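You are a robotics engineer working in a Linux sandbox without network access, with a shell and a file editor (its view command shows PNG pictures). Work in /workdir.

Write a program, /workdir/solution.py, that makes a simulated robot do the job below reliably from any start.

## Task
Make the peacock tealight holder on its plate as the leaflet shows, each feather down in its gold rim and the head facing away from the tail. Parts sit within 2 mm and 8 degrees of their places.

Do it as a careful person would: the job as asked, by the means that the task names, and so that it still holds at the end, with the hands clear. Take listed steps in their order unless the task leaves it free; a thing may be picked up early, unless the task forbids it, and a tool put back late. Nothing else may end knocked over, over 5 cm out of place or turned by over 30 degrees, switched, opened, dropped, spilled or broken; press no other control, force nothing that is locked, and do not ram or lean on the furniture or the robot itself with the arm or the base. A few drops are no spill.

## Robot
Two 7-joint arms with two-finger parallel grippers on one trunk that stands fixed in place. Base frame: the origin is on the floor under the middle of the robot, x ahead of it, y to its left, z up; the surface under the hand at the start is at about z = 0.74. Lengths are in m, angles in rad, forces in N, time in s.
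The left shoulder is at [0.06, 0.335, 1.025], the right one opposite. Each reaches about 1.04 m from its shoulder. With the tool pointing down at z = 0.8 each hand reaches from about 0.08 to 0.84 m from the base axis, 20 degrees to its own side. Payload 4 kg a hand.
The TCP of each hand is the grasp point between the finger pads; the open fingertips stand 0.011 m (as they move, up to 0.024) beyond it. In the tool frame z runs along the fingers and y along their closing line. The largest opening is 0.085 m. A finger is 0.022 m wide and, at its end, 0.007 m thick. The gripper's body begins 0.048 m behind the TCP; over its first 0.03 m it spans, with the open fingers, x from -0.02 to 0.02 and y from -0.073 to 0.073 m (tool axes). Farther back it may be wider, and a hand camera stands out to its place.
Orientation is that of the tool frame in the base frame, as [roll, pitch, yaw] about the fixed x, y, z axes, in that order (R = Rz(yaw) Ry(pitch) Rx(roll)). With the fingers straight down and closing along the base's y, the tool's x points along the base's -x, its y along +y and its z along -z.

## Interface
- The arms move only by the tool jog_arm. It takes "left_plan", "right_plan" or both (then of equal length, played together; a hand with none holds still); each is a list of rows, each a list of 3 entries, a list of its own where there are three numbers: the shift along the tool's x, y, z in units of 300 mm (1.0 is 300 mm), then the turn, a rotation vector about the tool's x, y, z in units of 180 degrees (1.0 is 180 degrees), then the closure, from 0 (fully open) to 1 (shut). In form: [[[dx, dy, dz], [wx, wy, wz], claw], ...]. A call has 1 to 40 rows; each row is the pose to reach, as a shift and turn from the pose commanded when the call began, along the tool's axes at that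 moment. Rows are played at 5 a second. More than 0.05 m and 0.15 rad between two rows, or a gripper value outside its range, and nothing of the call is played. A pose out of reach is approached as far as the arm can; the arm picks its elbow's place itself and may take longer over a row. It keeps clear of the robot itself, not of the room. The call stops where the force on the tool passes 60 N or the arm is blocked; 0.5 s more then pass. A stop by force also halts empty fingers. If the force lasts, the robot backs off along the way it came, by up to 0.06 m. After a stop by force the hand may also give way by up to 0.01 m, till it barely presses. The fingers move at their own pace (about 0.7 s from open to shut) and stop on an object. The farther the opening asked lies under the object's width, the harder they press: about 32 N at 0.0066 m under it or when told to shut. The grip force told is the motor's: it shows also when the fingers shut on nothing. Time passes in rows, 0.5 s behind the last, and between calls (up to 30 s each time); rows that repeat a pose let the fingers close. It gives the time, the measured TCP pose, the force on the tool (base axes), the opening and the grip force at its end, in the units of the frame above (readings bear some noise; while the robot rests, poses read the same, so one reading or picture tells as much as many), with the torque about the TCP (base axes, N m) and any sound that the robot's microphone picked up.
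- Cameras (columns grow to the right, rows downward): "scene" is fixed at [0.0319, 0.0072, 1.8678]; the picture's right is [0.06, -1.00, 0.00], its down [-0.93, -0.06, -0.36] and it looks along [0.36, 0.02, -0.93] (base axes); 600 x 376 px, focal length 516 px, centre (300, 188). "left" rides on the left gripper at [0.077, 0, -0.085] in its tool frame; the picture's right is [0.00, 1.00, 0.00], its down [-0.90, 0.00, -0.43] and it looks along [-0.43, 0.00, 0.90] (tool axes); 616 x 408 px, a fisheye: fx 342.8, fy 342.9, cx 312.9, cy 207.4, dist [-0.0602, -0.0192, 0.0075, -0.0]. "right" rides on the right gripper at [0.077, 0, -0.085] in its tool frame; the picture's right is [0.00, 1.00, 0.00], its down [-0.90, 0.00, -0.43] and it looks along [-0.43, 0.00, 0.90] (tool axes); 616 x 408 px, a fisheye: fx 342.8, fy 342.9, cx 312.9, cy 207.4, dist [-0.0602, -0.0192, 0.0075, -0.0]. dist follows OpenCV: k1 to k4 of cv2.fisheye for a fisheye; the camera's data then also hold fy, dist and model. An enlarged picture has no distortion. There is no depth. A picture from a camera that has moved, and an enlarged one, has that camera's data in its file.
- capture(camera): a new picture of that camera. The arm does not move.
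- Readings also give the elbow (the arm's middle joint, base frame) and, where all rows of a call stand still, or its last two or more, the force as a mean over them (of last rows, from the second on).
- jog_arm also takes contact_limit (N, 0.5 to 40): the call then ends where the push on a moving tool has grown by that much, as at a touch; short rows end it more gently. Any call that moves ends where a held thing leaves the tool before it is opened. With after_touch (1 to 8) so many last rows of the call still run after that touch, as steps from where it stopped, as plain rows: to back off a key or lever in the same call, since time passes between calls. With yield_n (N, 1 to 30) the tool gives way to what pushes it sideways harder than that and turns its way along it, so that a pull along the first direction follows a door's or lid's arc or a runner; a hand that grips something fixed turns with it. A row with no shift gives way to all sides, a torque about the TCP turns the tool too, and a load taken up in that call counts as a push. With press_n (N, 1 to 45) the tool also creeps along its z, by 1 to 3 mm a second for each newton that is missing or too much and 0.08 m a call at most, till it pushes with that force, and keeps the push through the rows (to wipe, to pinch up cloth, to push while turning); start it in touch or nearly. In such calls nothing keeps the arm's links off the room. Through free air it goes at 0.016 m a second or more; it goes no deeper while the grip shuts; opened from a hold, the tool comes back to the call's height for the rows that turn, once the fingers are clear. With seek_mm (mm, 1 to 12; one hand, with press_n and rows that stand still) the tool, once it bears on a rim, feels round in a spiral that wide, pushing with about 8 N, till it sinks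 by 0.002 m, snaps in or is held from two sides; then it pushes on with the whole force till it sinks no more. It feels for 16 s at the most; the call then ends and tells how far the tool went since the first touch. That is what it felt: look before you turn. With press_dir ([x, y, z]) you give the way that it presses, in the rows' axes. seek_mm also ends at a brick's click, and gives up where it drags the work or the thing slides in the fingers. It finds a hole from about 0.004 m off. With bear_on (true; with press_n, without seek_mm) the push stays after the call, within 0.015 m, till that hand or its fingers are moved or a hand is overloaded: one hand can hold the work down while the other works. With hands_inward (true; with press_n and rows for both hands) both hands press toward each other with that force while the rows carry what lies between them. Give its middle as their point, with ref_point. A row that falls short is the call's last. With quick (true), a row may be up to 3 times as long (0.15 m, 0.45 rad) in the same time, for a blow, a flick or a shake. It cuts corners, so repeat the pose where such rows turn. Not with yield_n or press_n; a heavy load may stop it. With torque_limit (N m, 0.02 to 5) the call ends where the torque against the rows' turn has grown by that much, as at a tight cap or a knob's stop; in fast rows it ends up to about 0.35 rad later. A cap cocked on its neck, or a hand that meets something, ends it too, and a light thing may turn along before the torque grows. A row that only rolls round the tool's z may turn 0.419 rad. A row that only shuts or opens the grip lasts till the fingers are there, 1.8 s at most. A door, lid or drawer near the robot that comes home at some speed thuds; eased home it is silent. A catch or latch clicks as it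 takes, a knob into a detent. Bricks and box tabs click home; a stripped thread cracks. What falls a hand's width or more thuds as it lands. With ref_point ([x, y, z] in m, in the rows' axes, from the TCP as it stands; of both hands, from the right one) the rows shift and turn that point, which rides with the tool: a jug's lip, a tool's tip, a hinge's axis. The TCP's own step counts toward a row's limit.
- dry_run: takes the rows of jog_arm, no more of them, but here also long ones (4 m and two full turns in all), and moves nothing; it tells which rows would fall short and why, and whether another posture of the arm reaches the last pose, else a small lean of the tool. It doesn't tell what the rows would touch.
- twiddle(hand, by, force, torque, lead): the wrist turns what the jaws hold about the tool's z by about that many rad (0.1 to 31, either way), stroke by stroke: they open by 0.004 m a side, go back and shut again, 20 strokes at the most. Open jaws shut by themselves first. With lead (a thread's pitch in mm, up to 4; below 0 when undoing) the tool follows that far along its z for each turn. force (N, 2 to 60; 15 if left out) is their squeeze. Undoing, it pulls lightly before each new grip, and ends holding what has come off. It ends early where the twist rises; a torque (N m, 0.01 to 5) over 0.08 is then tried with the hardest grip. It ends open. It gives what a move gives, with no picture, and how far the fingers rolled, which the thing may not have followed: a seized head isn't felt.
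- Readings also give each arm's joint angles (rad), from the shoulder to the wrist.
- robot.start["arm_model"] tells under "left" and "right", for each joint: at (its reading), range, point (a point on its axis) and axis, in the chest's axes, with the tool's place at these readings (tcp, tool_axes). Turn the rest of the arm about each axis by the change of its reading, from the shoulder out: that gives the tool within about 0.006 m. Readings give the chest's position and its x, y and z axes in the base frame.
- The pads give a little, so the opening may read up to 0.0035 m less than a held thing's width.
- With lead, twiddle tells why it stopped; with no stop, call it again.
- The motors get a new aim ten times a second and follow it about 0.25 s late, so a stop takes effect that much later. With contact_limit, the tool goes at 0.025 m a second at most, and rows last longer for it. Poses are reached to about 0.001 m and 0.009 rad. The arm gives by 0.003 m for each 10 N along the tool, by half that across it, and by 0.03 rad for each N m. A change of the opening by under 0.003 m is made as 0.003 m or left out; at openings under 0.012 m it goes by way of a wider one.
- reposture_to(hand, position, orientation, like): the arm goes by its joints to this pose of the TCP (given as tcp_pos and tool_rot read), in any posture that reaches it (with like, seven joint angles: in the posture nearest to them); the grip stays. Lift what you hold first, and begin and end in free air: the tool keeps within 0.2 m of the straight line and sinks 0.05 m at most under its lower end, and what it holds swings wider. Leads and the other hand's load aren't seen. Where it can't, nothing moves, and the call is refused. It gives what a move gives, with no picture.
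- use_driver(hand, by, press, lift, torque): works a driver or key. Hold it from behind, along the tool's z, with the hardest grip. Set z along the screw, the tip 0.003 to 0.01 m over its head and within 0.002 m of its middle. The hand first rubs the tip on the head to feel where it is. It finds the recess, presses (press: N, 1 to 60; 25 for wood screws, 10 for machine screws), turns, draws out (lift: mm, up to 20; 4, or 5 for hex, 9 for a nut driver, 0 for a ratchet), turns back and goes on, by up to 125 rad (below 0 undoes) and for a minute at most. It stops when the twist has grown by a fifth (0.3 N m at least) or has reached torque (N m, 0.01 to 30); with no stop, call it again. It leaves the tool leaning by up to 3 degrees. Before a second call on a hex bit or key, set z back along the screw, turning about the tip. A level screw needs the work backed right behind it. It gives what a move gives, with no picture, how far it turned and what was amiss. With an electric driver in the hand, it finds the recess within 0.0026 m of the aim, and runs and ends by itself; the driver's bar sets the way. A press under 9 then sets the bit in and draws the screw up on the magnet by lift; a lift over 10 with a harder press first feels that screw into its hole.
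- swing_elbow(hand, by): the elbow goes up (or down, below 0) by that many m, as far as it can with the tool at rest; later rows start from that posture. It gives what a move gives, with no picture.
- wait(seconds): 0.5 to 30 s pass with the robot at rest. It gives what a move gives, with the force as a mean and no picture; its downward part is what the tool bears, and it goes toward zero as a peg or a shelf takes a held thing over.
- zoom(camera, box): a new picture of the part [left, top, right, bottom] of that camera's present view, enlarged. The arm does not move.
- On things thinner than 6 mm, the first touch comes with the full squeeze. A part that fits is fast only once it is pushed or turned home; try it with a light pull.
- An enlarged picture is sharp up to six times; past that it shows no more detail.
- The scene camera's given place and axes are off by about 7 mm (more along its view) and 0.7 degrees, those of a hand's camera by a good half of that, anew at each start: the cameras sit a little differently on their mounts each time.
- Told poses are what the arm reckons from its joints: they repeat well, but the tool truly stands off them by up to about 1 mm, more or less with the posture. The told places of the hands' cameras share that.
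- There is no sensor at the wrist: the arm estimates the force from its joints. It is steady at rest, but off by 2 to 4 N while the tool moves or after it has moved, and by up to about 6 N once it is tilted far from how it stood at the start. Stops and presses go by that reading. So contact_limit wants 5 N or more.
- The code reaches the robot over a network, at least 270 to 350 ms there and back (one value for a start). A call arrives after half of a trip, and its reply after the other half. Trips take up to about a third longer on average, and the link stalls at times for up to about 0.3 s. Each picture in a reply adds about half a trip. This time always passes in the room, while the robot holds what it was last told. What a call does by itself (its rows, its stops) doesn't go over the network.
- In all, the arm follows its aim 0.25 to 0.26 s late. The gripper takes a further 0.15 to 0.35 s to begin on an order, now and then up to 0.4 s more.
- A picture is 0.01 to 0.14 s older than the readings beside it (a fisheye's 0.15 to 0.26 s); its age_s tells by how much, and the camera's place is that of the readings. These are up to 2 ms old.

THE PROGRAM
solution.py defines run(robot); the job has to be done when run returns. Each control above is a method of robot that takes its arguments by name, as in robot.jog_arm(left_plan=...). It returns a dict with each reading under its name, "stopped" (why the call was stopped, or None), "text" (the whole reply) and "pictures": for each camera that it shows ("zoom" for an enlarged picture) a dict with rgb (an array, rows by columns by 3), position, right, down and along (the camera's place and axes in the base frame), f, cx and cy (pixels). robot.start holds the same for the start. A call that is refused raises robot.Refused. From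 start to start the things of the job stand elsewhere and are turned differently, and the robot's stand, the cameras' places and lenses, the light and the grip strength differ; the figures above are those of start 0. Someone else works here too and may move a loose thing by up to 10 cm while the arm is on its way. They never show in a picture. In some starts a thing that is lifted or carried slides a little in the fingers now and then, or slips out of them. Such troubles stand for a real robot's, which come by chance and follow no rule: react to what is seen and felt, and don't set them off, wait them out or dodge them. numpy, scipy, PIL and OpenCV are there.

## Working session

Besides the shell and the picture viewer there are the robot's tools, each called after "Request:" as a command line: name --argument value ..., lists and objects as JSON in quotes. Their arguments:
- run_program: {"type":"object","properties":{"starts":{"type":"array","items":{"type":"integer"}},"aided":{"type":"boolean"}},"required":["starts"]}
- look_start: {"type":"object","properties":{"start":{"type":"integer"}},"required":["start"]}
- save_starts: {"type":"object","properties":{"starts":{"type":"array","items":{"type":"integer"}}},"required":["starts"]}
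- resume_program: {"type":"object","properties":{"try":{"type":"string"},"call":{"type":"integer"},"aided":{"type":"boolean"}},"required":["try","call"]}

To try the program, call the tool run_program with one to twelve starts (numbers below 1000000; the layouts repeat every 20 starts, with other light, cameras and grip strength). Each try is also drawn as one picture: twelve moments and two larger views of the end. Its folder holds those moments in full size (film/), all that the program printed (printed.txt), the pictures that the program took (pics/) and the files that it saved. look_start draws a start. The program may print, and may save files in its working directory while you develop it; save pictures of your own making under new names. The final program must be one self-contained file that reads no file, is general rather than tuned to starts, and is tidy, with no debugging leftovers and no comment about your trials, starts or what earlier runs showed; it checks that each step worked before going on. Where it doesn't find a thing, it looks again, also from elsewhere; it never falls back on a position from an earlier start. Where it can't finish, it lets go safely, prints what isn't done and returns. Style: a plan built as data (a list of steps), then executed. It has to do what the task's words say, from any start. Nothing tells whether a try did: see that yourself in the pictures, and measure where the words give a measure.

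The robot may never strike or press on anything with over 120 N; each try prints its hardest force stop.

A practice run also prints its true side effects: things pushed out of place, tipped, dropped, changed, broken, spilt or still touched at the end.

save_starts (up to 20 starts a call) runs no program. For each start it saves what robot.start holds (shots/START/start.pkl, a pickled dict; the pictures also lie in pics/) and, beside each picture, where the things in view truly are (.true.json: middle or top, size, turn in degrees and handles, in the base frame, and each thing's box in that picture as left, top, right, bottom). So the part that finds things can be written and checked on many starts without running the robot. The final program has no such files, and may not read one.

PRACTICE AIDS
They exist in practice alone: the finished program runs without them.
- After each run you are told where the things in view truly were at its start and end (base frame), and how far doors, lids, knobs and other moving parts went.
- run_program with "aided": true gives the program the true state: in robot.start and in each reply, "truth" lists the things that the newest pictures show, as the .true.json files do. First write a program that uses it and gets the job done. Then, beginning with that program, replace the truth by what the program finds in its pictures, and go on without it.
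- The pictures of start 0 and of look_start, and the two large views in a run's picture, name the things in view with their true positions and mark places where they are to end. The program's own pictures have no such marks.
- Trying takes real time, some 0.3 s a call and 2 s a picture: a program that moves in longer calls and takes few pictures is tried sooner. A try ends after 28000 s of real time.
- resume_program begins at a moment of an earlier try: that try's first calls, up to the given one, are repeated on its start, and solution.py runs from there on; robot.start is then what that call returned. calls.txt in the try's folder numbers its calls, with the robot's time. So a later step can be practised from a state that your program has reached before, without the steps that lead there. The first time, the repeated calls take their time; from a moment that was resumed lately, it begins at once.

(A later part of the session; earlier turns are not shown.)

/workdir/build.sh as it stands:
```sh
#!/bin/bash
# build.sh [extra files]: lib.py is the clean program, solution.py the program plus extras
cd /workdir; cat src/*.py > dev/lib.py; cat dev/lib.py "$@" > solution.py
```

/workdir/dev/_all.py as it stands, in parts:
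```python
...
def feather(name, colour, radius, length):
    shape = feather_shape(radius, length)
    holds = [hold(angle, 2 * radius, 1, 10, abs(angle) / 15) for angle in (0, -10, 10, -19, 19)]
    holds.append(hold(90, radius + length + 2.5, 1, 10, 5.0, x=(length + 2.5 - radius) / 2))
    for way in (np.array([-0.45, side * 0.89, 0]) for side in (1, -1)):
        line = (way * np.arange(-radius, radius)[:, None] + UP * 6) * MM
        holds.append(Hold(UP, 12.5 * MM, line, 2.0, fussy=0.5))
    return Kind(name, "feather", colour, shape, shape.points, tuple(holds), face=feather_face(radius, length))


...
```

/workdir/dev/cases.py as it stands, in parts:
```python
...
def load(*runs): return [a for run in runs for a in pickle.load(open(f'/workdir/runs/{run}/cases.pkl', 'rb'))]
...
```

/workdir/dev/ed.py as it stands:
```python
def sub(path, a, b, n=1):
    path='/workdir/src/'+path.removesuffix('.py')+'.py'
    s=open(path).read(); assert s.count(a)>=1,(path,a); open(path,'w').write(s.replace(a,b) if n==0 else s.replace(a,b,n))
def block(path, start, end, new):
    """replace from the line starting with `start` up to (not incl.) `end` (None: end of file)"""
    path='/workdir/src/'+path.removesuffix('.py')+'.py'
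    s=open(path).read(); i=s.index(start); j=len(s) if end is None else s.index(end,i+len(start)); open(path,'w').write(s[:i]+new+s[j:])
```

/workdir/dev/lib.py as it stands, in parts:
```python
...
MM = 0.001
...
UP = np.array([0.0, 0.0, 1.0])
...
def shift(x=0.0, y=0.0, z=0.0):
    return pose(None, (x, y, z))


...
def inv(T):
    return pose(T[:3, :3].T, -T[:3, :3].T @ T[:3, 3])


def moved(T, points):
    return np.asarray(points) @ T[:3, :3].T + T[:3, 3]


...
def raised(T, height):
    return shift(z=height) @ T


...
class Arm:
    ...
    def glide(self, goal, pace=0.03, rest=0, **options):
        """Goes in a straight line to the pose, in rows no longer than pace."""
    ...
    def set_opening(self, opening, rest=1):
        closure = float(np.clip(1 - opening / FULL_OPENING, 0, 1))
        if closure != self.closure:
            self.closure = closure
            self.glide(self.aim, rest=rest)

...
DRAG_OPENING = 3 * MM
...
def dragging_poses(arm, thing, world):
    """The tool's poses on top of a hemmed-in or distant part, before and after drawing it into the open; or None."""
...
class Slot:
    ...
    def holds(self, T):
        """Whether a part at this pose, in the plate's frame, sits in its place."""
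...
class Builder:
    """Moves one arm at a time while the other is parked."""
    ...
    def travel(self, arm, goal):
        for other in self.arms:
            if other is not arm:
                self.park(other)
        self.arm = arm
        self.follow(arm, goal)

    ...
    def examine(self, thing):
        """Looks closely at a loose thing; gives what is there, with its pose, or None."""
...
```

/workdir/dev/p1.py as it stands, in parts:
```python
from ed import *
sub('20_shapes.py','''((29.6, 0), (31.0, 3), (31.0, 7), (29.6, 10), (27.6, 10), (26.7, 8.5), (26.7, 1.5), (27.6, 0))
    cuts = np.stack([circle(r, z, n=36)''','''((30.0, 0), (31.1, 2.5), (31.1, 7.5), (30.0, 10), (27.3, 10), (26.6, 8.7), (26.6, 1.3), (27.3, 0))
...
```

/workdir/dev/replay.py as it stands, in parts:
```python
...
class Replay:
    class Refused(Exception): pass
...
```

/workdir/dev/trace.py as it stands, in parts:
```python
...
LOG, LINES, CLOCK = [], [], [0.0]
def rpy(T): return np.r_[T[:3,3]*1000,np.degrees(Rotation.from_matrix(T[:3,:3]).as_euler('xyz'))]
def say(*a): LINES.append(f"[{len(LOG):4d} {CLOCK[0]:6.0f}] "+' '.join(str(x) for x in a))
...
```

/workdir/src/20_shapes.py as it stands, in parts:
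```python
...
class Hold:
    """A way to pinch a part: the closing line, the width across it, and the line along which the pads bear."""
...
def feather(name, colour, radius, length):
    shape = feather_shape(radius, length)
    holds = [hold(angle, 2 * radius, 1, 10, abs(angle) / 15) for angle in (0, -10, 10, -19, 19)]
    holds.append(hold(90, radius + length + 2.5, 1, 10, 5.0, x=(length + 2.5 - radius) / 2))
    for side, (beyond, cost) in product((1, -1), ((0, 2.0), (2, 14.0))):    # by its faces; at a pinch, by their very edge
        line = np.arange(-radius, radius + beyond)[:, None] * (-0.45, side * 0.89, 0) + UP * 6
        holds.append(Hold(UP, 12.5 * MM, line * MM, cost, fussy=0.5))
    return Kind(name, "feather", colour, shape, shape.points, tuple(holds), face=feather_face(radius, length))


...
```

Request:
run_program --starts '[305,325,327,329,330,332]' --aided true

```text
start 305: the program ran to its end; ended at 1376 s after 717 calls; force stops 0; side effects: none; picture: runs/048_start305/film.png
truly, at the start (base frame, m): peacock plate middle [0.513, -0.125, 0.772], turned -90.0 degrees; purple silk bangle middle [0.341, -0.324, 0.754], turned 34.0 degrees; gold silk bangle middle [0.386, -0.439, 0.756], turned 94.0 degrees; purple silk bangle middle [0.486, -0.455, 0.756], turned 93.0 degrees; candle cup middle [0.534, -0.31, 0.761], turned -84.0 degrees; tealight middle [0.602, -0.34, 0.759], turned -109.0 degrees; peacock head middle [0.515, -0.391, 0.791], turned -27.0 degrees; large teal feather middle [0.583, 0.055, 0.757], turned 123.0 degrees; large blue feather middle [0.734, 0.101, 0.746], turned 24.0 degrees; large teal feather middle [0.443, 0.272, 0.746], turned 13.0 degrees; large blue feather middle [0.628,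 0.201, 0.757], turned 119.0 degrees; large teal feather middle [0.421, 0.197, 0.757], turned 148.0 degrees; large blue feather middle [0.587, 0.27, 0.746], turned -80.0 degrees; large teal feather middle [0.367, -0.011, 0.757], turned -175.0 degrees; small green feather middle [0.529, 0.078, 0.757], turned -41.0 degrees; small green feather middle [0.37, -0.09, 0.757], turned -132.0 degrees
truly, at the end (base frame, m): peacock plate middle [0.513, -0.125, 0.772], turned -90.0 degrees; purple silk bangle middle [0.496, -0.125, 0.768], turned 33.0 degrees; gold silk bangle middle [0.495, -0.126, 0.778], turned 93.0 degrees; purple silk bangle middle [0.495, -0.125, 0.788], turned 107.0 degrees; candle cup middle [0.495, -0.125, 0.794], turned -54.0 degrees; tealight middle [0.495, -0.125, 0.806], turned -79.0 degrees; peacock head middle [0.429, -0.125, 0.803], turned -93.0 degrees; large teal feather middle [0.496, -0.223, 0.769], turned -90.0 degrees; large blue feather middle [0.593, -0.125, 0.769], turned 2.0 degrees; large teal feather middle [0.494, -0.027, 0.769], turned 90.0 degrees; large blue feather middle [0.545, -0.21, 0.769], turned -60.0 degrees; large teal feather middle [0.58, -0.076, 0.769], turned 30.0 degrees; large blue feather middle [0.544, -0.04, 0.769], turned 61.0 degrees; large teal feather middle [0.58, -0.174, 0.769], turned -30.0 degrees; small green feather middle [0.544, -0.164, 0.769], turned -40.0 degrees; small green feather middle [0.544, -0.087, 0.769], turned 38.0 degrees
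small green feather in inner rim 1: the small green feather slipped out of the fingers
small green feather in inner rim 1: the small green feather is no longer where it was
The peacock tealight holder is finished.
calls 717 sim 1376 cpu 74 real 1037

start 325: the program ran to its end; ended at 1293 s after 697 calls; force stops 0; side effects: none; picture: runs/048_start325/film.png
truly, at the start (base frame, m): peacock plate middle [0.513, -0.125, 0.772], turned -90.0 degrees; purple silk bangle middle [0.341, -0.324, 0.754], turned 34.0 degrees; gold silk bangle middle [0.386, -0.439, 0.756], turned 94.0 degrees; purple silk bangle middle [0.486, -0.455, 0.756], turned 93.0 degrees; candle cup middle [0.534, -0.31, 0.761], turned -84.0 degrees; tealight middle [0.602, -0.34, 0.759], turned -109.0 degrees; peacock head middle [0.515, -0.391, 0.791], turned -27.0 degrees; large teal feather middle [0.583, 0.055, 0.757], turned 123.0 degrees; large blue feather middle [0.734, 0.101, 0.746], turned 24.0 degrees; large teal feather middle [0.443, 0.272, 0.746], turned 13.0 degrees; large blue feather middle [0.628, 0.201, 0.757], turned 119.0 degrees; large teal feather middle [0.421, 0.197, 0.757], turned 148.0 degrees; large blue feather middle [0.587, 0.27, 0.746], turned -80.0 degrees; large teal feather middle [0.367, -0.011, 0.757], turned -175.0 degrees; small green feather middle [0.529, 0.078, 0.757], turned -41.0 degrees; small green feather middle [0.37, -0.09, 0.757], turned -132.0 degrees
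truly, at the end (base frame, m): peacock plate middle [0.512, -0.125, 0.772], turned -90.0 degrees; purple silk bangle middle [0.495, -0.125, 0.768], turned 34.0 degrees; gold silk bangle middle [0.496, -0.124, 0.778], turned 94.0 degrees; purple silk bangle middle [0.495, -0.125, 0.788], turned 92.0 degrees; candle cup middle [0.495, -0.125, 0.794], turned -89.0 degrees; tealight middle [0.494, -0.125, 0.806], turned -109.0 degrees; peacock head middle [0.429, -0.125, 0.803], turned -90.0 degrees; large teal feather middle [0.58, -0.174, 0.769], turned -30.0 degrees; large blue feather middle [0.593, -0.125, 0.769], turned -1.0 degrees; large teal feather middle [0.495, -0.027, 0.769], turned 89.0 degrees; large blue feather middle [0.544, -0.21, 0.769], turned -58.0 degrees; large teal feather middle [0.579, -0.076, 0.769], turned 31.0 degrees; large blue feather middle [0.544, -0.04, 0.769], turned 62.0 degrees; large teal feather middle [0.495, -0.222, 0.769], turned -91.0 degrees; small green feather middle [0.557, -0.125, 0.769], turned -1.0 degrees; small green feather middle [0.544, -0.163, 0.769], turned -36.0 degrees
candle cup in the post: the candle cup is no longer where it was
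candle cup in the post: the candle cup has moved in the fingers
The peacock tealight holder is finished.
calls 697 sim 1293 cpu 71 real 1048

start 327: the program ran to its end; ended at 1410 s after 750 calls; force stops 0; side effects: none; picture: runs/048_start327/film.png
truly, at the start (base frame, m): peacock plate middle [0.513, -0.025, 0.772], turned -90.0 degrees; purple silk bangle middle [0.357, -0.02, 0.756], turned 89.0 degrees; gold silk bangle middle [0.379, -0.374, 0.756], turned 48.0 degrees; purple silk bangle middle [0.53, -0.294, 0.756], turned 5.0 degrees; candle cup middle [0.359, -0.234, 0.761], turned 101.0 degrees; tealight middle [0.627, -0.223, 0.759], turned -38.0 degrees; peacock head middle [0.574, -0.388, 0.78], turned 14.0 degrees; large teal feather middle [0.577, 0.141, 0.757], turned -161.0 degrees; large blue feather middle [0.638, 0.157, 0.757], turned -99.0 degrees; large teal feather middle [0.511, 0.318, 0.757], turned -65.0 degrees; large blue feather middle [0.338, 0.061, 0.752], turned -34.0 degrees; large teal feather middle [0.578, 0.32, 0.757], turned 155.0 degrees; large blue feather middle [0.441, 0.252, 0.757], turned -153.0 degrees; large teal feather middle [0.332, 0.115, 0.757], turned -179.0 degrees; small green feather middle [0.403, 0.143, 0.757], turned -10.0 degrees; small green feather middle [0.491, 0.213, 0.757], turned 20.0 degrees
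truly, at the end (base frame, m): peacock plate middle [0.513, -0.025, 0.772], turned -90.0 degrees; purple silk bangle middle [0.494, -0.024, 0.768], turned 91.0 degrees; gold silk bangle middle [0.494, -0.025, 0.778], turned 50.0 degrees; purple silk bangle middle [0.495, -0.025, 0.788], turned 2.0 degrees; candle cup middle [0.495, -0.025, 0.794], turned 101.0 degrees; tealight middle [0.496, -0.025, 0.806], turned -39.0 degrees; peacock head middle [0.429, -0.025, 0.803], turned -90.0 degrees; large teal feather middle [0.58, -0.074, 0.769], turned -30.0 degrees; large blue feather middle [0.544, -0.11, 0.769], turned -60.0 degrees; large teal feather middle [0.58, 0.024, 0.769], turned 31.0 degrees; large blue feather middle [0.593, -0.025, 0.769], turned -1.0 degrees; large teal feather middle [0.495, 0.073, 0.769], turned 90.0 degrees; large blue feather middle [0.544, 0.06, 0.769], turned 63.0 degrees; large teal feather middle [0.495, -0.123, 0.769], turned -90.0 degrees; small green feather middle [0.544, 0.014, 0.769], turned 39.0 degrees; small green feather middle [0.544, -0.063, 0.769], turned -39.0 degrees
small green feather in inner rim 2: the fingers did not close on the small green feather
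large teal feather in outer rim 5: the large teal feather slipped out of the fingers
The peacock tealight holder is finished.
calls 750 sim 1410 cpu 75 real 1113

start 329: the program ran to its end; ended at 1657 s after 861 calls; force stops 0; side effects: none; picture: runs/048_start329/film.png
truly, at the start (base frame, m): peacock plate middle [0.463, 0.025, 0.772], turned -90.0 degrees; purple silk bangle middle [0.291, -0.002, 0.754], turned 173.0 degrees; gold silk bangle middle [0.292, -0.322, 0.751], turned -54.0 degrees; purple silk bangle middle [0.418, -0.266, 0.756], turned -107.0 degrees; candle cup middle [0.478, -0.174, 0.761], turned -84.0 degrees; tealight middle [0.617, -0.227, 0.748], turned 117.0 degrees; peacock head middle [0.54, -0.303, 0.791], turned 26.0 degrees; large teal feather middle [0.65, 0.28, 0.746], turned 78.0 degrees; large blue feather middle [0.579, 0.266, 0.757], turned 139.0 degrees; large teal feather middle [0.533, 0.404, 0.746], turned -133.0 degrees; large blue feather middle [0.331, 0.246, 0.757], turned 140.0 degrees; large teal feather middle [0.374, 0.326, 0.757], turned -71.0 degrees; large blue feather middle [0.49, 0.337, 0.757], turned -30.0 degrees; large teal feather middle [0.478, 0.271, 0.757], turned -35.0 degrees; small green feather middle [0.588, 0.328, 0.757], turned -97.0 degrees; small green feather middle [0.381, 0.268, 0.757], turned -155.0 degrees
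truly, at the end (base frame, m): peacock plate middle [0.463, 0.025, 0.772], turned -90.0 degrees; purple silk bangle middle [0.445, 0.026, 0.768], turned 171.0 degrees; gold silk bangle middle [0.445, 0.025, 0.778], turned -54.0 degrees; purple silk bangle middle [0.446, 0.025, 0.788], turned -108.0 degrees; candle cup middle [0.445, 0.026, 0.794], turned -84.0 degrees; tealight middle [0.445, 0.025, 0.806], turned 117.0 degrees; peacock head middle [0.379, 0.025, 0.803], turned -90.0 degrees; large teal feather middle [0.531, -0.024, 0.769], turned -32.0 degrees; large blue feather middle [0.494, -0.06, 0.769], turned -60.0 degrees; large teal feather middle [0.446, 0.123, 0.769], turned 90.0 degrees; large blue feather middle [0.543, 0.025, 0.769], turned -2.0 degrees; large teal feather middle [0.53, 0.074, 0.769], turned 31.0 degrees; large blue feather middle [0.495, 0.11, 0.769], turned 61.0 degrees; large teal feather middle [0.445, -0.073, 0.769], turned -92.0 degrees; small green feather middle [0.494, -0.013, 0.769], turned -39.0 degrees; small green feather middle [0.46, -0.036, 0.769], turned -75.0 degrees
gold bangle number 2 on the post: the gold bangle slipped out of the fingers
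gold bangle number 2 on the post: the gold bangle slipped out of the fingers
gold bangle number 2 on the post: the gold bangle slipped out of the fingers
The peacock tealight holder is finished.
calls 861 sim 1657 cpu 83 real 1304

start 330: the program ran to its end; ended at 1420 s after 745 calls; force stops 0; side effects: none; picture: runs/048_start330/film.png
truly, at the start (base frame, m): peacock plate middle [0.513, -0.025, 0.772], turned -90.0 degrees; purple silk bangle middle [0.361, -0.282, 0.756], turned -96.0 degrees; gold silk bangle middle [0.363, -0.375, 0.752], turned -40.0 degrees; purple silk bangle middle [0.507, -0.289, 0.756], turned 93.0 degrees; candle cup middle [0.481, -0.211, 0.761], turned 101.0 degrees; tealight middle [0.621, -0.204, 0.759], turned 98.0 degrees; peacock head middle [0.524, -0.387, 0.78], turned 64.0 degrees; large teal feather middle [0.737, 0.218, 0.746], turned -124.0 degrees; large blue feather middle [0.619, 0.222, 0.757], turned 79.0 degrees; large teal feather middle [0.458, 0.25, 0.757], turned 148.0 degrees; large blue feather middle [0.484, 0.143, 0.757], turned 20.0 degrees; large teal feather middle [0.471, 0.331, 0.753], turned 97.0 degrees; large blue feather middle [0.571, 0.337, 0.749], turned 18.0 degrees; large teal feather middle [0.352, 0.131, 0.757], turned -135.0 degrees; small green feather middle [0.353, 0.067, 0.757], turned -137.0 degrees; small green feather middle [0.351, 0.314, 0.757], turned 39.0 degrees
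truly, at the end (base frame, m): peacock plate middle [0.513, -0.025, 0.772], turned -90.0 degrees; purple silk bangle middle [0.495, -0.025, 0.788], turned -97.0 degrees; gold silk bangle middle [0.494, -0.025, 0.778], turned -39.0 degrees; purple silk bangle middle [0.496, -0.024, 0.768], turned 92.0 degrees; candle cup middle [0.496, -0.025, 0.794], turned 101.0 degrees; tealight middle [0.495, -0.025, 0.806], turned 97.0 degrees; peacock head middle [0.429, -0.025, 0.803], turned -91.0 degrees; large teal feather middle [0.58, 0.024, 0.769], turned 30.0 degrees; large blue feather middle [0.593, -0.025, 0.769], turned 0.0 degrees; large teal feather middle [0.496, 0.073, 0.769], turned 90.0 degrees; large blue feather middle [0.544, -0.11, 0.769], turned -60.0 degrees; large teal feather middle [0.58, -0.074, 0.769], turned -30.0 degrees; large blue feather middle [0.545, 0.06, 0.769], turned 60.0 degrees; large teal feather middle [0.495, -0.122, 0.769], turned -91.0 degrees; small green feather middle [0.51, -0.085, 0.769], turned -76.0 degrees; small green feather middle [0.544, 0.014, 0.769], turned 38.0 degrees
small green feather in inner rim 1: the fingers did not close on the small green feather
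small green feather in inner rim 5: the fingers did not close on the small green feather
small green feather in inner rim 5: the small green feather slipped out of the fingers
small green feather in inner rim 5: the small green feather slipped out of the fingers
large teal feather in outer rim 3: the large teal feather is no longer where it was
The peacock tealight holder is finished.
calls 745 sim 1420 cpu 78 real 1063

start 332: the program ran to its end; ended at 1216 s after 687 calls; force stops 0; side effects: none; picture: runs/048_start332/film.png
truly, at the start (base frame, m): peacock plate middle [0.413, -0.175, 0.772], turned -90.0 degrees; purple silk bangle middle [0.326, -0.351, 0.756], turned -1.0 degrees; gold silk bangle middle [0.26, -0.508, 0.754], turned 167.0 degrees; purple silk bangle middle [0.366, -0.571, 0.745], turned 147.0 degrees; candle cup middle [0.553, -0.519, 0.758], turned 160.0 degrees; tealight middle [0.551, -0.45, 0.755], turned 9.0 degrees; peacock head middle [0.402, -0.465, 0.791], turned 98.0 degrees; large teal feather middle [0.453, 0.055, 0.757], turned -98.0 degrees; large blue feather middle [0.585, 0.077, 0.746], turned 11.0 degrees; large teal feather middle [0.291, 0.105, 0.757], turned -80.0 degrees; large blue feather middle [0.257, 0.003, 0.757], turned -60.0 degrees; large teal feather middle [0.311, 0.222, 0.746], turned 162.0 degrees; large blue feather middle [0.371, 0.222, 0.746], turned 14.0 degrees; large teal feather middle [0.251, -0.114, 0.757], turned 41.0 degrees; small green feather middle [0.534, 0.125, 0.757], turned -28.0 degrees; small green feather middle [0.231, 0.111, 0.746], turned -76.0 degrees
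truly, at the end (base frame, m): peacock plate middle [0.413, -0.175, 0.772], turned -90.0 degrees; purple silk bangle middle [0.394, -0.176, 0.768], turned 0.0 degrees; gold silk bangle middle [0.394, -0.174, 0.778], turned -180.0 degrees; purple silk bangle middle [0.395, -0.175, 0.788], turned 146.0 degrees; candle cup middle [0.396, -0.175, 0.794], turned 159.0 degrees; tealight middle [0.396, -0.175, 0.806], turned 7.0 degrees; peacock head middle [0.329, -0.175, 0.803], turned -90.0 degrees; large teal feather middle [0.395, -0.273, 0.769], turned -91.0 degrees; large blue feather middle [0.445, -0.26, 0.769], turned -60.0 degrees; large teal feather middle [0.48, -0.126, 0.769], turned 31.0 degrees; large blue feather middle [0.493, -0.175, 0.769], turned 0.0 degrees; large teal feather middle [0.395, -0.076, 0.769], turned 90.0 degrees; large blue feather middle [0.444, -0.089, 0.769], turned 60.0 degrees; large teal feather middle [0.48, -0.224, 0.769], turned -30.0 degrees; small green feather middle [0.457, -0.174, 0.769], turned 0.0 degrees; small green feather middle [0.41, -0.115, 0.769], turned 78.0 degrees
small green feather in inner rim 4: the small green feather slipped out of the fingers
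small green feather in inner rim 4: the small green feather slipped out of the fingers
large teal feather in outer rim 7: the large teal feather has moved in the fingers
The peacock tealight holder is finished.
calls 687 sim 1216 cpu 71 real 986
```

```bash
cd /workdir/dev; for r in 305 330 332 327; do echo "=== $r"; grep -v "^      " ../runs/048_start$r/trace.txt | grep -B4 -A2 "pick TROUBLE\|check_load\|insert TROUBLE\|lay_down TROUBLE\|attempt TROUBLE" | grep -v "measure_load\|track_plate\|attempt TROUBLE" | sed 's/  */ /g; s/small green feather/green/g; s/large \(teal\|blue\) feather/\1/g; s/examine \(\w*\).*->/ex \1/' | cut -c1-190; done
```

```text
=== 305
[ 63 191] ex right green [ 337.3 -196.9 747.2 -90.4 24. 102.5] s0.91 n1 mid [ 330.8 -194.9 745.6] TRUE small green [370. -90. 757.] yaw-132 tilt0 
[ 63 191] topple False green [ 337.3 -196.9 747.2 -90.4 24. 102.5] s0.91 n1 
[ 63 191] choose_grasp right move w12 gap3.5 lean90 cost44.4 [-13.4 -26.6 6. 90. 0. 153.2] tool [ 331.5 -199.7 776.9 -179.7 2.8 -77.3] 
[ 70 206] STOPPED jog_arm stopped in row 3 (right hand): the held thing left the tool; the commanded pose is now the measured one
[ 71 208] pick TROUBLE the green slipped out of the fingers
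[ 77 216] ex right green [ 338.1 -196.7 740.2 0. 0. 123.5] s0.95 n1 mid [ 336. -193.6 745.7] TRUE small green [370. -90. 757.] yaw-132 tilt0 
[ 77 216] choose_grasp none 
--
[ 82 232] drag green [ 315. -187.1 740.2 0. 0. 123.5] s0.95 n1 
[ 82 232] attempt ==== green in inner rim 1 False 
[ 88 238] ex right green [367.9 -92.7 751.2 -0. -0. 47.5] s1.00 n1 mid [370.4 -90. 756.7] TRUE small green [370. -90. 757.] yaw-132 tilt0 
[ 88 238] choose_grasp right seat w16 gap3.5 lean0 cost-1.8 [ 0. 0. 28.7 180. 0. 180. ] tool [ 367.9 -92.7 780. -180. 0. -132.5] 
[ 91 245] pick TROUBLE the green is no longer where it was
[ 97 252] ex right green [339.5 72.6 743.3 -31.3 -12.7 67.2] s0.96 n1 mid [337.6 76.1 749.1] TRUE large teal f [367. -11. 757.] yaw-175 tilt0 
[ 97 252] choose_grasp right seat w23 gap3.5 lean20 cost14.0 [ 3.7 -5.7 30. 180. -20. 90. ] tool [328.6 74.3 772. 167.1 11. 154.7] 
=== 330
[ 56 184] ex right peacock head [ 519.5 -384. 740.2 -0. -0. -26. ] s0.70 n1 mid [ 522.3 -385.4 780.7] TRUE peacock head [ 524. -387. 780.] yaw64 tilt0 
[ 63 200] ex right green [342.8 -47.7 747. -89.8 25. 89.2] s0.88 n1 mid [336.9 -44.3 745.4] TRUE small green [353. 67. 757.] yaw-137 tilt0 
[ 63 200] topple False green [342.8 -47.7 747. -89.8 25. 89.2] s0.88 n1 
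[ 63 200] choose_grasp right move w12 gap3.5 lean90 cost44.6 [-13.4 -26.6 6. -90. 0. -26.8] tool [ 336.8 -48.6 776.8 -179.9 -1.8 89.1] 
[ 71 217] pick TROUBLE the fingers did not close on the green
[ 77 224] ex right green [348.7 65.3 751.2 0. 0. 43.3] s0.99 n1 mid [351.4 67.8 756.2] TRUE small green [353. 67. 757.] yaw-137 tilt0 
[ 77 224] choose_grasp right seat w16 gap3.5 lean0 cost-1.8 [ 0. 0. 28.7 180. 0. 0. ] tool [ 348.7 65.3 780. -180. 0. 43.3] 
--
[ 198 428] inspect green in inner rim 4: True [-0.3 -0.1 -0. 0.3 -0.8 0.2] 1.00 0.95 0.93 0.93 0.96 0.96 TRUE small green [ 5.3 -2.2 5.8] yaw180 tilt0 
[ 198 428] attempt ==== green in inner rim 4 True 
[ 205 447] ex left green [346.2 -49.4 748.1 -89.1 25.4 89.6] s0.82 n1 mid [340.3 -46. 746.7] TRUE small green [510. -85. 769.] yaw-76 tilt0 
[ 205 447] choose_grasp left move w12 gap3.5 lean90 cost42.5 [-13.4 -26.6 6. 90. 0. 153.2] tool [340.6 -50.1 778. 179.1 1.5 -90.8] 
[ 213 464] pick TROUBLE the fingers did not close on the green
[ 221 477] ex left green [345.9 -49.5 747.5 -89.7 25. 90.5] s0.86 n1 mid [340. -46.2 746. ] TRUE small green [510. -85. 769.] yaw-76 tilt0 
[ 221 477] topple False green [345.9 -49.5 747.5 -89.7 25. 90.5] s0.86 n1 
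[ 221 477] choose_grasp left move w12 gap3.5 lean90 cost43.6 [-13.4 -26.6 6. 90. 0. 153.2] tool [340.1 -50.5 777.3 179.8 1.8 -89.6] 
[ 229 494] pick TROUBLE the green slipped out of the fingers
[ 237 508] ex left green [334.4 -49.5 747.1 89.7 24.6 90.5] s0.87 n1 mid [340.2 -46.1 745.6] TRUE small green [510. -85. 769.] yaw-76 tilt0 
[ 237 508] topple False green [334.4 -49.5 747.1 89.7 24.6 90.5] s0.87 n1 
[ 237 508] choose_grasp left move w12 gap3.5 lean90 cost47.3 [ -13.4 26.6 6. -90. 0. -153.2] tool [ 340.2 -50.6 776.9 -179.7 2.2 -89.4] 
[ 244 522] STOPPED jog_arm stopped in row 3 (left hand): the held thing left the tool; the commanded pose is now the measured one
[ 245 524] pick TROUBLE the green slipped out of the fingers
[ 252 531] ex left green [320.1 -49.8 740.2 0. -0. 106. ] s0.99 n1 mid [319. -46.3 745.4] TRUE large teal f [352. 131. 757.] yaw-135 tilt0 
[ 252 531] choose_grasp left seat w16 gap3.5 lean10 cost2.7 [ 4.2 0. 29.4 180. -10. 180. ] tool [318.9 -45.8 769.6 180. -10. -74. ] 
--
[ 307 618] inspect teal in outer rim 1: True [ 0.6 0.2 0.3 0.6 -0.9 -0.6] 1.00 0.94 0.93 0.55 0.97 0.97 TRUE large teal f [7.6 2.2 5.8] yaw-181 tilt2 
[ 307 618] attempt ==== teal in outer rim 1 True 
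[ 312 624] ex left teal [455.7 252.8 751.2 0. -0. -32. ] s1.00 n1 mid [460.5 249.8 756.3] TRUE large teal f [458. 250. 757.] yaw148 tilt0 
[ 312 624] choose_grasp left seat w24 gap3.5 lean0 cost-1.8 [ 0. 0. 28.4 180. 0. 180. ] tool [455.7 252.8 779.7 180. 0. 148. ] 
[ 315 631] pick TROUBLE the teal is no longer where it was
[ 321 638] ex left teal [473.7 333.2 744.2 -4.4 -28.1 -82.7] s1.00 n1 mid [474.4 331. 752.1] TRUE large teal f [472. 331. 753.] yaw97 tilt28 
[ 321 638] choose_grasp left seat w24 gap3.5 lean0 cost0.1 [ 0. 0. 28.4 180. 0. 180. ] tool [ 474.1 346.7 769.2 -175.6 28.1 97.3] 
=== 332
[ 135 294] ex left green [237.3 109.4 747.8 -89.2 24.5 103.5] s0.97 n1 mid [230.8 111.3 746.4] TRUE small green [231. 111. 746.] yaw-76 tilt90 
[ 135 294] topple False green [237.3 109.4 747.8 -89.2 24.5 103.5] s0.97 n1 
[ 135 294] choose_grasp left move w12 gap3.5 lean90 cost43.9 [-13.4 -26.6 6. -90. 0. -26.8] tool [ 232.1 106.9 777.6 -179.3 -2.3 103.1] 
[ 142 306] STOPPED jog_arm stopped in row 2 (left hand): the held thing left the tool; the commanded pose is now the measured one
[ 143 307] pick TROUBLE the green slipped out of the fingers
[ 152 330] ex left green [235.7 109.3 747.4 -90.1 24.1 103.3] s0.97 n1 mid [229.2 111.3 745.9] TRUE small green [230. 111. 746.] yaw-77 tilt90 
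[ 152 330] topple False green [235.7 109.3 747.4 -90.1 24.1 103.3] s0.97 n1 
[ 152 330] choose_grasp left move w12 gap3.5 lean90 cost44.7 [-13.4 -26.6 6. 90. 0. 153.2] tool [ 230.1 106.5 777.1 -179.9 2.8 -76.7] 
[ 159 346] STOPPED jog_arm stopped in row 3 (left hand): the held thing left the tool; the commanded pose is now the measured one
[ 160 347] pick TROUBLE the green slipped out of the fingers
[ 166 354] ex left green [236.3 109.8 740.5 -0. 0. 127.1] s0.92 n1 mid [234.1 112.7 745.8] TRUE small green [235. 112. 746.] yaw-53 tilt0 
[ 171 360] ex left teal [290.9 99.3 751.3 5.7 0.3 100.7] s0.88 n1 mid [290.4 105. 757.2] TRUE large teal f [291. 105. 757.] yaw-80 tilt0 
--
[ 351 670] pick opening 22.4 F 18.5 load [ -0.5 -0. 28.8 -180. 0. 5.1] 
[ 355 676] line_up TROUBLE the teal has moved in the fingers
[ 355 676] insert TROUBLE the teal has moved in the fingers
[ 360 685] lay_down teal [393.6 25.1 751.5 0.1 -0.2 -89.9] s0.80 n2 
[ 366 691] ex right teal [393.1 27.9 751.5 0. 0. -92.8] s0.94 n1 mid [392.9 22.2 757.3] TRUE large teal f [393. 23. 757.] yaw87 tilt0 
=== 327
[ 85 228] inspect green in inner rim 1: True [-0.3 -0. -0.3 0.5 -0.7 -1. ] 1.00 0.86 0.89 0.89 0.95 0.95 TRUE purple silk [102.4 132.9 -7.2] yaw-15 tilt0 
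[ 85 228] attempt ==== green in inner rim 1 True 
[ 90 235] ex right green [406.5 144.1 751.2 -0. -0. 171.4] s0.83 n1 mid [402.9 144.6 755.7] TRUE small green [403. 143. 757.] yaw-10 tilt0 
[ 90 235] choose_grasp right seat w16 gap3.5 lean0 cost-1.8 [ 0. 0. 28.7 180. 0. 180. ] tool [ 406.5 144.1 780. -180. 0. -8.6] 
[ 98 251] pick TROUBLE the fingers did not close on the green
[ 106 269] ex right green [342.6 175.3 746.4 90.3 -23.5 -89.3] s0.91 n1 mid [336.8 171.8 747.8] TRUE large teal f [332. 115. 757.] yaw-179 tilt90 
[ 106 269] topple False green [342.6 175.3 746.4 90.3 -23.5 -89.3] s0.91 n1 
--
[ 405 821] STOPPED jog_arm stopped in row 4 (left hand): the held thing left the tool; the commanded pose is now the measured one
[ 406 822] line_up TROUBLE the teal slipped out of the fingers
[ 406 822] insert TROUBLE the teal slipped out of the fingers
[ 412 831] inspect teal in outer rim 5: False [-2.8 -7.7 3.3 0.1 0.3 -1.6] 0.96 0.54 0.66 1.00 0.99 0.99 TRUE large teal f [ 4. -8.5 8.8] yaw178 tilt0 
```

```bash
cd /workdir/runs; for d in 03[0-9]_* 04[0-8]_*; do [ -f $d/trace.txt ] && n=$(grep -c "\] drag " $d/trace.txt) && [ $n -gt 0 ] && { echo "== $d $n"; grep "\] drag " $d/trace.txt | sed 's/  */ /g; s/small green feather/green/g; s/large \(teal\|blue\) feather/\1/g' | cut -c1-80 | head -5; }; done 2>/dev/null | head -150
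```

```text
== 032_start144 2
[ 138 324] drag green [ 264.4 207.6 739.9 -3.1 -5.7 -125.9] s0.86 n1 
[ 152 366] drag green [625.8 225.8 746.9 -90. 22.6 -94.1] s0.73 n1 
== 032_start152 1
[ 130 307] drag green [227.7 85.8 746.1 -88.8 24.1 103.4] s0.81 n1 
== 032_start155 1
[ 372 721] drag blue [310. 212.2 739.8 -0.2 -7.3 -25.3] s0.84 n1 
== 032_start157 1
[ 56 198] drag green [ 271.2 -16. 746.3 89.7 24.9 -100.1] s0.71 n1 
== 033_start157 1
[ 56 197] drag green [270.5 -15.9 747. 90.7 25. -99.2] s0.88 n1 
== 034_start157 1
[ 56 199] drag green [ 271. -15.8 746.7 89.9 24.6 -100.1] s0.71 n1 
== 034_start164 2
[ 136 328] drag green [ 263.1 209.8 740.4 -0. -0. -126.4] s0.80 n1 
[ 187 467] drag green [ 263.3 208.6 740.4 -0. -0. -127.3] s0.96 n1 
== 034_start165 4
[ 55 191] drag green [ 317.3 -178.5 745.9 -90.3 25.8 102.3] s0.94 n1 
[ 168 384] drag TROUBLE no grasp was found for the green
[ 178 408] drag green [ 317.4 -178.2 746.2 -90.8 24.3 101.9] s0.97 n1 
[ 189 431] drag green [ 324.5 -172. 746.5 -91. 27.9 101.8] s0.65 n1 
== 035_start157 1
[ 56 196] drag green [270.7 -15.8 746.5 90.4 25.7 -99.3] s0.86 n1 
== 035_start164 1
[ 143 331] drag green [ 263.4 209.3 740.6 -0. -0. -127. ] s0.89 n1 
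== 035_start167 1
[ 138 315] drag green [307.4 173.2 746.4 -88.8 -23.8 -89.5] s0.87 n1 
== 036_start157 2
[ 56 195] drag green [270.5 -50.9 746.9 90.6 24.8 -99.3] s0.91 n1 
[ 180 400] drag green [270.3 -15.7 746.8 89.2 24.8 -99.2] s0.96 n1 
== 036_start164 1
[ 141 330] drag green [ 263.3 209.6 740.5 -0. -0. -126.3] s0.88 n1 
== 036_start167 2
[ 122 298] drag green [307.7 173.1 747.8 -91.4 -24.2 -88.4] s0.80 n2 
[ 653 1239] drag TROUBLE no grasp was found for the gold bangle
== 038_start170 1
[ 57 201] drag green [318.6 -48.3 747.7 -89.5 24.8 89. ] s0.82 n1 
== 038_start176 16
[ 458 893] drag TROUBLE no grasp was found for the blue
[ 463 904] drag TROUBLE no grasp was found for the blue
[ 468 914] drag TROUBLE no grasp was found for the blue
[ 473 924] drag TROUBLE no grasp was found for the blue
[ 478 935] drag TROUBLE no grasp was found for the blue
== 038_start178 1
[ 145 337] drag green [556.4 306.2 740.8 -0. 0. -10.7] s0.88 n2 
== 039_start176 16
[ 114 285] drag blue [ 767.2 72.7 743.4 -0.7 8.5 -124.4] s0.67 n1 
[ 120 291] drag TROUBLE no grasp was found for the blue
[ 125 298] drag TROUBLE no grasp was found for the blue
[ 130 305] drag TROUBLE no grasp was found for the blue
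[ 135 310] drag TROUBLE no grasp was found for the blue
== 039_start185 1
[ 56 202] drag blue [ 716.9 92.9 740.9 0. -0. -155.9] s1.00 n1 
== 040_start182 1
[ 80 231] drag green [311.5 23.4 740.5 0. -0. 77.2] s0.99 n1 
== 040_start187 2
[ 140 326] drag green [319.1 171.7 745.9 74.5 -24.3 -87.7] s0.74 n1 
[ 403 808] drag TROUBLE no grasp was found for the blue
== 040_start189 1
[ 214 508] drag green [294.5 402.8 747.1 89.8 24.9 166.7] s0.95 n1 (4.8s)
== 040_start196 1
[ 473 936] drag blue [ 768.4 72.3 740.6 -0. 0. -123.9] s0.83 n1 
== 041_start264 1
[ 142 320] drag green [ 262.6 198. 739.2 -3.1 -5.1 -126.3] s0.79 n1 
== 041_start265 3
[ 161 363] drag green [ 318.7 -178.5 747.3 -91. 24.4 102.1] s0.99 n1 
[ 172 386] drag green [ 317.9 -177.9 746.7 -92. 23.8 101.4] s0.92 n1 
[ 183 409] drag green [ 324.2 -169.6 746.7 -91.9 23.8 100.5] s0.91 n1 
== 041_start270 1
[ 56 196] drag green [318.2 -47.6 747.9 -89.1 27.8 89.2] s0.73 n1 
== 041_start272 1
[ 141 323] drag green [228.8 86. 746.4 -89.3 24.9 103.4] s0.97 n1 
== 041_start275 1
[ 385 737] drag blue [320.2 209.5 740.1 0. -0. -25.7] s0.97 n1 
== 041_start277 1
[ 55 192] drag green [268.3 -16. 747.5 90. 25.9 -99.2] s0.86 n1 
== 046_start316 1
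[ 545 1100] drag blue [ 767.4 73.1 740.3 0. -0. -124.1] s0.92 n1 
== 047_start305 14
[ 68 201] drag green [ 319.4 -179.4 747.1 -90.3 24.2 102.7] s0.96 n1 
[ 200 425] drag green [ 319.3 -179.2 746.9 -89.4 24.6 102.5] s0.99 n2 
[ 211 452] drag green [ 318.8 -179.6 747.5 -89.1 24.8 91.2] s1.00 n1 
[ 222 475] drag green [ 318.2 -178.9 747.1 -87.3 25.2 91. ] s0.99 n1 
[ 233 497] drag green [ 318.2 -179. 747.2 -87.7 24.9 91. ] s1.00 n1 
== 047_start316 1
[ 449 913] drag blue [ 766.7 63.3 740.4 0. -0. -124. ] s1.00 n1 
== 048_start305 2
[ 82 232] drag green [ 315. -187.1 740.2 0. 0. 123.5] s0.95 n1 
[ 200 436] drag green [ 314.8 -190.7 740.2 0. -0. 113.1] s0.91 n2 
== 048_start327 1
[ 111 284] drag green [317.6 175.3 746.4 90.3 -23.5 -89.3] s0.91 n1 
== 048_start332 2
[ 176 375] drag green [218.6 92.1 740.5 -0. 0. 127.1] s0.92 n2 
[ 214 446] drag green [218.7 92.5 740.5 0. -0. 127.1] s0.92 n1 
```

```bash
cd /workdir/dev; ls -t | head -50; grep -l "Replay" *.py | head -20; head -5 ../runs/047_start305/calls.txt; sed -n 60,66p ../runs/047_start305/calls.txt
```

```text
lib.py
e.py
_all.py
t_shallow.py
k4.py
at2.py
trace.py
k3.py
k2.py
k1.py
pics.py
solution_v1.py
judge.py
leaf.py
sheet.py
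lv.py
fv.py
far.py
hl.py
heads.py
hv.py
w10.py
drop.py
w5.py
w9.py
w8.py
x_match.py
w7.py
w6.py
cases.py
short.py
w4.py
w3.py
w2.py
w1.py
q7.py
q6.py
e4.py
q5.py
tr.sh
q4.py
e3.py
e2.py
q3.py
q2.py
at.py
ed.py
e1.py
q1.py
exp5.py
at.py
at2.py
cases.py
dbg.py
ex.py
fv.py
heads.py
hl.py
hv.py
k1.py
lg.py
lv.py
n1.py
q1.py
q2.py
q3.py
q6.py
r1.py
r4.py
r5.py
1 1.3 s jog_arm
2 2.7 s jog_arm
3 5.3 s reposture_to
4 7.7 s reposture_to
5 10.8 s reposture_to
60 182.4 s zoom
61 183.1 s zoom
62 186.6 s reposture_to
63 186.9 s zoom
64 189.8 s reposture_to
65 192.0 s jog_arm
66 195.9 s jog_arm
```

```bash
cd /workdir/dev; cat > e.py <<'E'
from ed import *
sub('20_shapes.py', '''    for side, (beyond, cost) in product((1, -1), ((0, 2.0), (2, 14.0))):    # by its faces; at a pinch, by their very edge
        line = np.arange(-radius, radius + beyond)[:, None] * (-0.45, side * 0.89, 0) + UP * 6
        holds.append(Hold(UP, 12.5 * MM, line * MM, cost, fussy=0.5))
''','''    for way in (np.array([-0.45, side * 0.89, 0]) for side in (1, -1)):
        line = (way * np.arange(-radius, radius)[:, None] + UP * 6) * MM
        holds.append(Hold(UP, 12.5 * MM, line, 2.0, fussy=0.5))
''')
E
PYTHONPATH=$PYTHONPATH:. python e.py
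cat > hybrid.py <<'E'

# ---- development: replays a recorded try up to the moment of the resume, then goes on with the robot
import glob as _glob, os as _os
class Hybrid:
    def __init__(s, robot, runname, stop):
        D = pickle.load(open(f'/workdir/runs/{runname}/log.pkl', 'rb')); s.start, s.log, s.i, s.stop, s.robot = D['start'], D['log'], 0, stop, robot
        s.Refused = robot.Refused
        files = sorted(_glob.glob(f'/workdir/runs/{runname}/pics/*_zoom.png'), key=lambda f: int(_os.path.basename(f).split('_')[0]))
        s.files = dict(zip([i for i, l in enumerate(s.log) if l[0] == 'zoom'], files))
    def __getattr__(s, name):
        def call(**k):
            if s.i >= s.stop: return getattr(s.robot, name)(**k)
            n, kk, r = s.log[s.i]
            assert n == name, f'diverged at {s.i}: {name} for {n}'
            if isinstance(r, str): s.i += 1; raise s.Refused(r)
            if n == 'zoom': r = dict(r, pictures={'zoom': dict(r['pictures']['zoom'], rgb=cv2.imread(s.files[s.i])[..., ::-1].copy())})
            s.i += 1
            return r
        return call
class Done(BaseException): pass
_traced = run
def run(robot):
    try: _traced(Hybrid(robot, RUN, STOP))
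    except Done: pass
    print('\n'.join(l[:200] for l in LINES if int(l[1:5]) >= STOP and 'measure_load' not in l and 'track_plate' not in l).replace('small green feather', 'green'))
E
cat > x_drag.py <<'E'
def drag(self, thing):
    arm = self.arm
    poses = dragging_poses(arm, thing, self.world)
    way = (poses[1] - poses[0])[:3, 3]
    say('way', way*1000, 'tool', rpy(poses[0]), 'mat', moved(inv(self.world.mat), thing.place)*1000)
    self.travel(arm, raised(poses[0], 0.02))
    arm.set_opening(DRAG_OPENING)
    f = lambda: say(rpy(arm.tcp), LOG[-1][2][arm.side+'_wrist_force'])
    f()
    arm.glide(raised(poses[0], -5 * MM), pace=1.5 * MM, contact_limit=5.0); f()
    if MODE == 'pos':
        arm.glide(raised(arm.aim, -DEPTH), rest=2); f()
        for _ in range(1):
            arm.glide(shift(*way) @ arm.aim, pace=2 * MM, rest=2); f()
    else:
        arm.glide(shift(*way) @ arm.aim, pace=2 * MM, press_n=DEPTH, press_dir=(-arm.aim[2, :3]).tolist()); f()
    arm.glide(raised(arm.aim, 0.03), pace=0.01)
    thing.place, thing.pose = thing.place + way, shift(*way) @ thing.pose
    self.examine(thing)
    raise Done
Builder.drag = drag
E
cd ..; echo "RUN, STOP, MODE, DEPTH = '047_start305', 63, 'pos', 1.5*MM" > dev/cfg.py; ./build.sh dev/trace.py dev/hybrid.py dev/x_drag.py dev/cfg.py
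```

```text
(no output)
```

Request:
resume_program --try "047_start305" --call 63 --aided true

```text
start 305: the program ran to its end; ended at 219 s after 12 calls; force stops 0; side effects: none; picture: runs/049_start305/film.png
truly, at the start (base frame, m): peacock plate middle [0.513, -0.125, 0.772], turned -90.0 degrees; purple silk bangle middle [0.341, -0.324, 0.754], turned 34.0 degrees; gold silk bangle middle [0.386, -0.439, 0.756], turned 94.0 degrees; purple silk bangle middle [0.486, -0.455, 0.756], turned 93.0 degrees; candle cup middle [0.534, -0.31, 0.761], turned -84.0 degrees; tealight middle [0.602, -0.34, 0.759], turned -109.0 degrees; peacock head middle [0.515, -0.391, 0.791], turned -27.0 degrees; large teal feather middle [0.583, 0.055, 0.757], turned 123.0 degrees; large blue feather middle [0.734, 0.101, 0.746], turned 24.0 degrees; large teal feather middle [0.443, 0.272, 0.746], turned 13.0 degrees; large blue feather middle [0.628, 0.201, 0.757], turned 119.0 degrees; large teal feather middle [0.421, 0.197, 0.757], turned 148.0 degrees; large blue feather middle [0.587, 0.27, 0.746], turned -80.0 degrees; large teal feather middle [0.367, -0.011, 0.757], turned -175.0 degrees; small green feather middle [0.529, 0.078, 0.757], turned -41.0 degrees; small green feather middle [0.37, -0.09, 0.757], turned -132.0 degrees
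truly, at the end (base frame, m): peacock plate middle [0.513, -0.125, 0.772], turned -90.0 degrees; purple silk bangle middle [0.341, -0.324, 0.754], turned 34.0 degrees; gold silk bangle middle [0.386, -0.439, 0.756], turned 94.0 degrees; purple silk bangle middle [0.486, -0.455, 0.756], turned 93.0 degrees; candle cup middle [0.534, -0.31, 0.761], turned -84.0 degrees; tealight middle [0.602, -0.34, 0.759], turned -109.0 degrees; peacock head middle [0.515, -0.391, 0.791], turned -27.0 degrees; large teal feather middle [0.583, 0.055, 0.757], turned 123.0 degrees; large blue feather middle [0.734, 0.101, 0.746], turned 24.0 degrees; large teal feather middle [0.443, 0.272, 0.746], turned 13.0 degrees; large blue feather middle [0.628, 0.201, 0.757], turned 119.0 degrees; large teal feather middle [0.421, 0.197, 0.757], turned 148.0 degrees; large blue feather middle [0.587, 0.27, 0.746], turned -80.0 degrees; large teal feather middle [0.367, -0.011, 0.757], turned -175.0 degrees; small green feather middle [0.529, 0.078, 0.757], turned -41.0 degrees; small green feather middle [0.37, -0.09, 0.757], turned -132.0 degrees
calls 75 sim 218 cpu 11 real 31
[  63    187] examine right green [ 335.5 -195.8  747. ] s0.80 n6 -> green [ 337.  -197.1  747.1  -90.3   24.2  102.7] s0.96 n1 mid [ 330.5 -195.1  745.6] TRUE small green 
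[  63    187] topple False green [ 337.  -197.1  747.1  -90.3   24.2  102.7] s0.96 n1 
[  63    187] choose_grasp none 
[  63    187] way [-17.7  17.7   0. ] tool [ 330.5 -195.1  779.3  180.     0.   177.8] mat [-162.4  -69.9   -5.7]
[  65    201] [ 330.8 -194.8  799.7  179.8    0.   177.7] [0.9, -1.0, 1.7]
[  66    205] STOPPED jog_arm stopped in row 16 (right hand): the force on the tool changed by as much as was asked; the commanded pose now lies on the row's line, as far along as the tool got
[  66    205] [ 330.3 -194.8  779.8  179.8    0.   177.7] [0.6, -0.9, 3.8]
[  67    206] [ 330.3 -194.9  779.5  179.8    0.   177.7] [0.6, -1.0, 5.8]
[  68    210] [ 313.  -177.1  778.3  179.8    0.   177.7] [1.0, -1.5, 0.7]
[  75    218] examine right green [ 319.4 -179.4  747.1  -90.3   24.2  102.7] s0.96 n1 -> green [ 335.7 -194.9  747.2  -89.8   24.3  102.7] s0.97 n1 mid [ 329.2 -192.9  745
```

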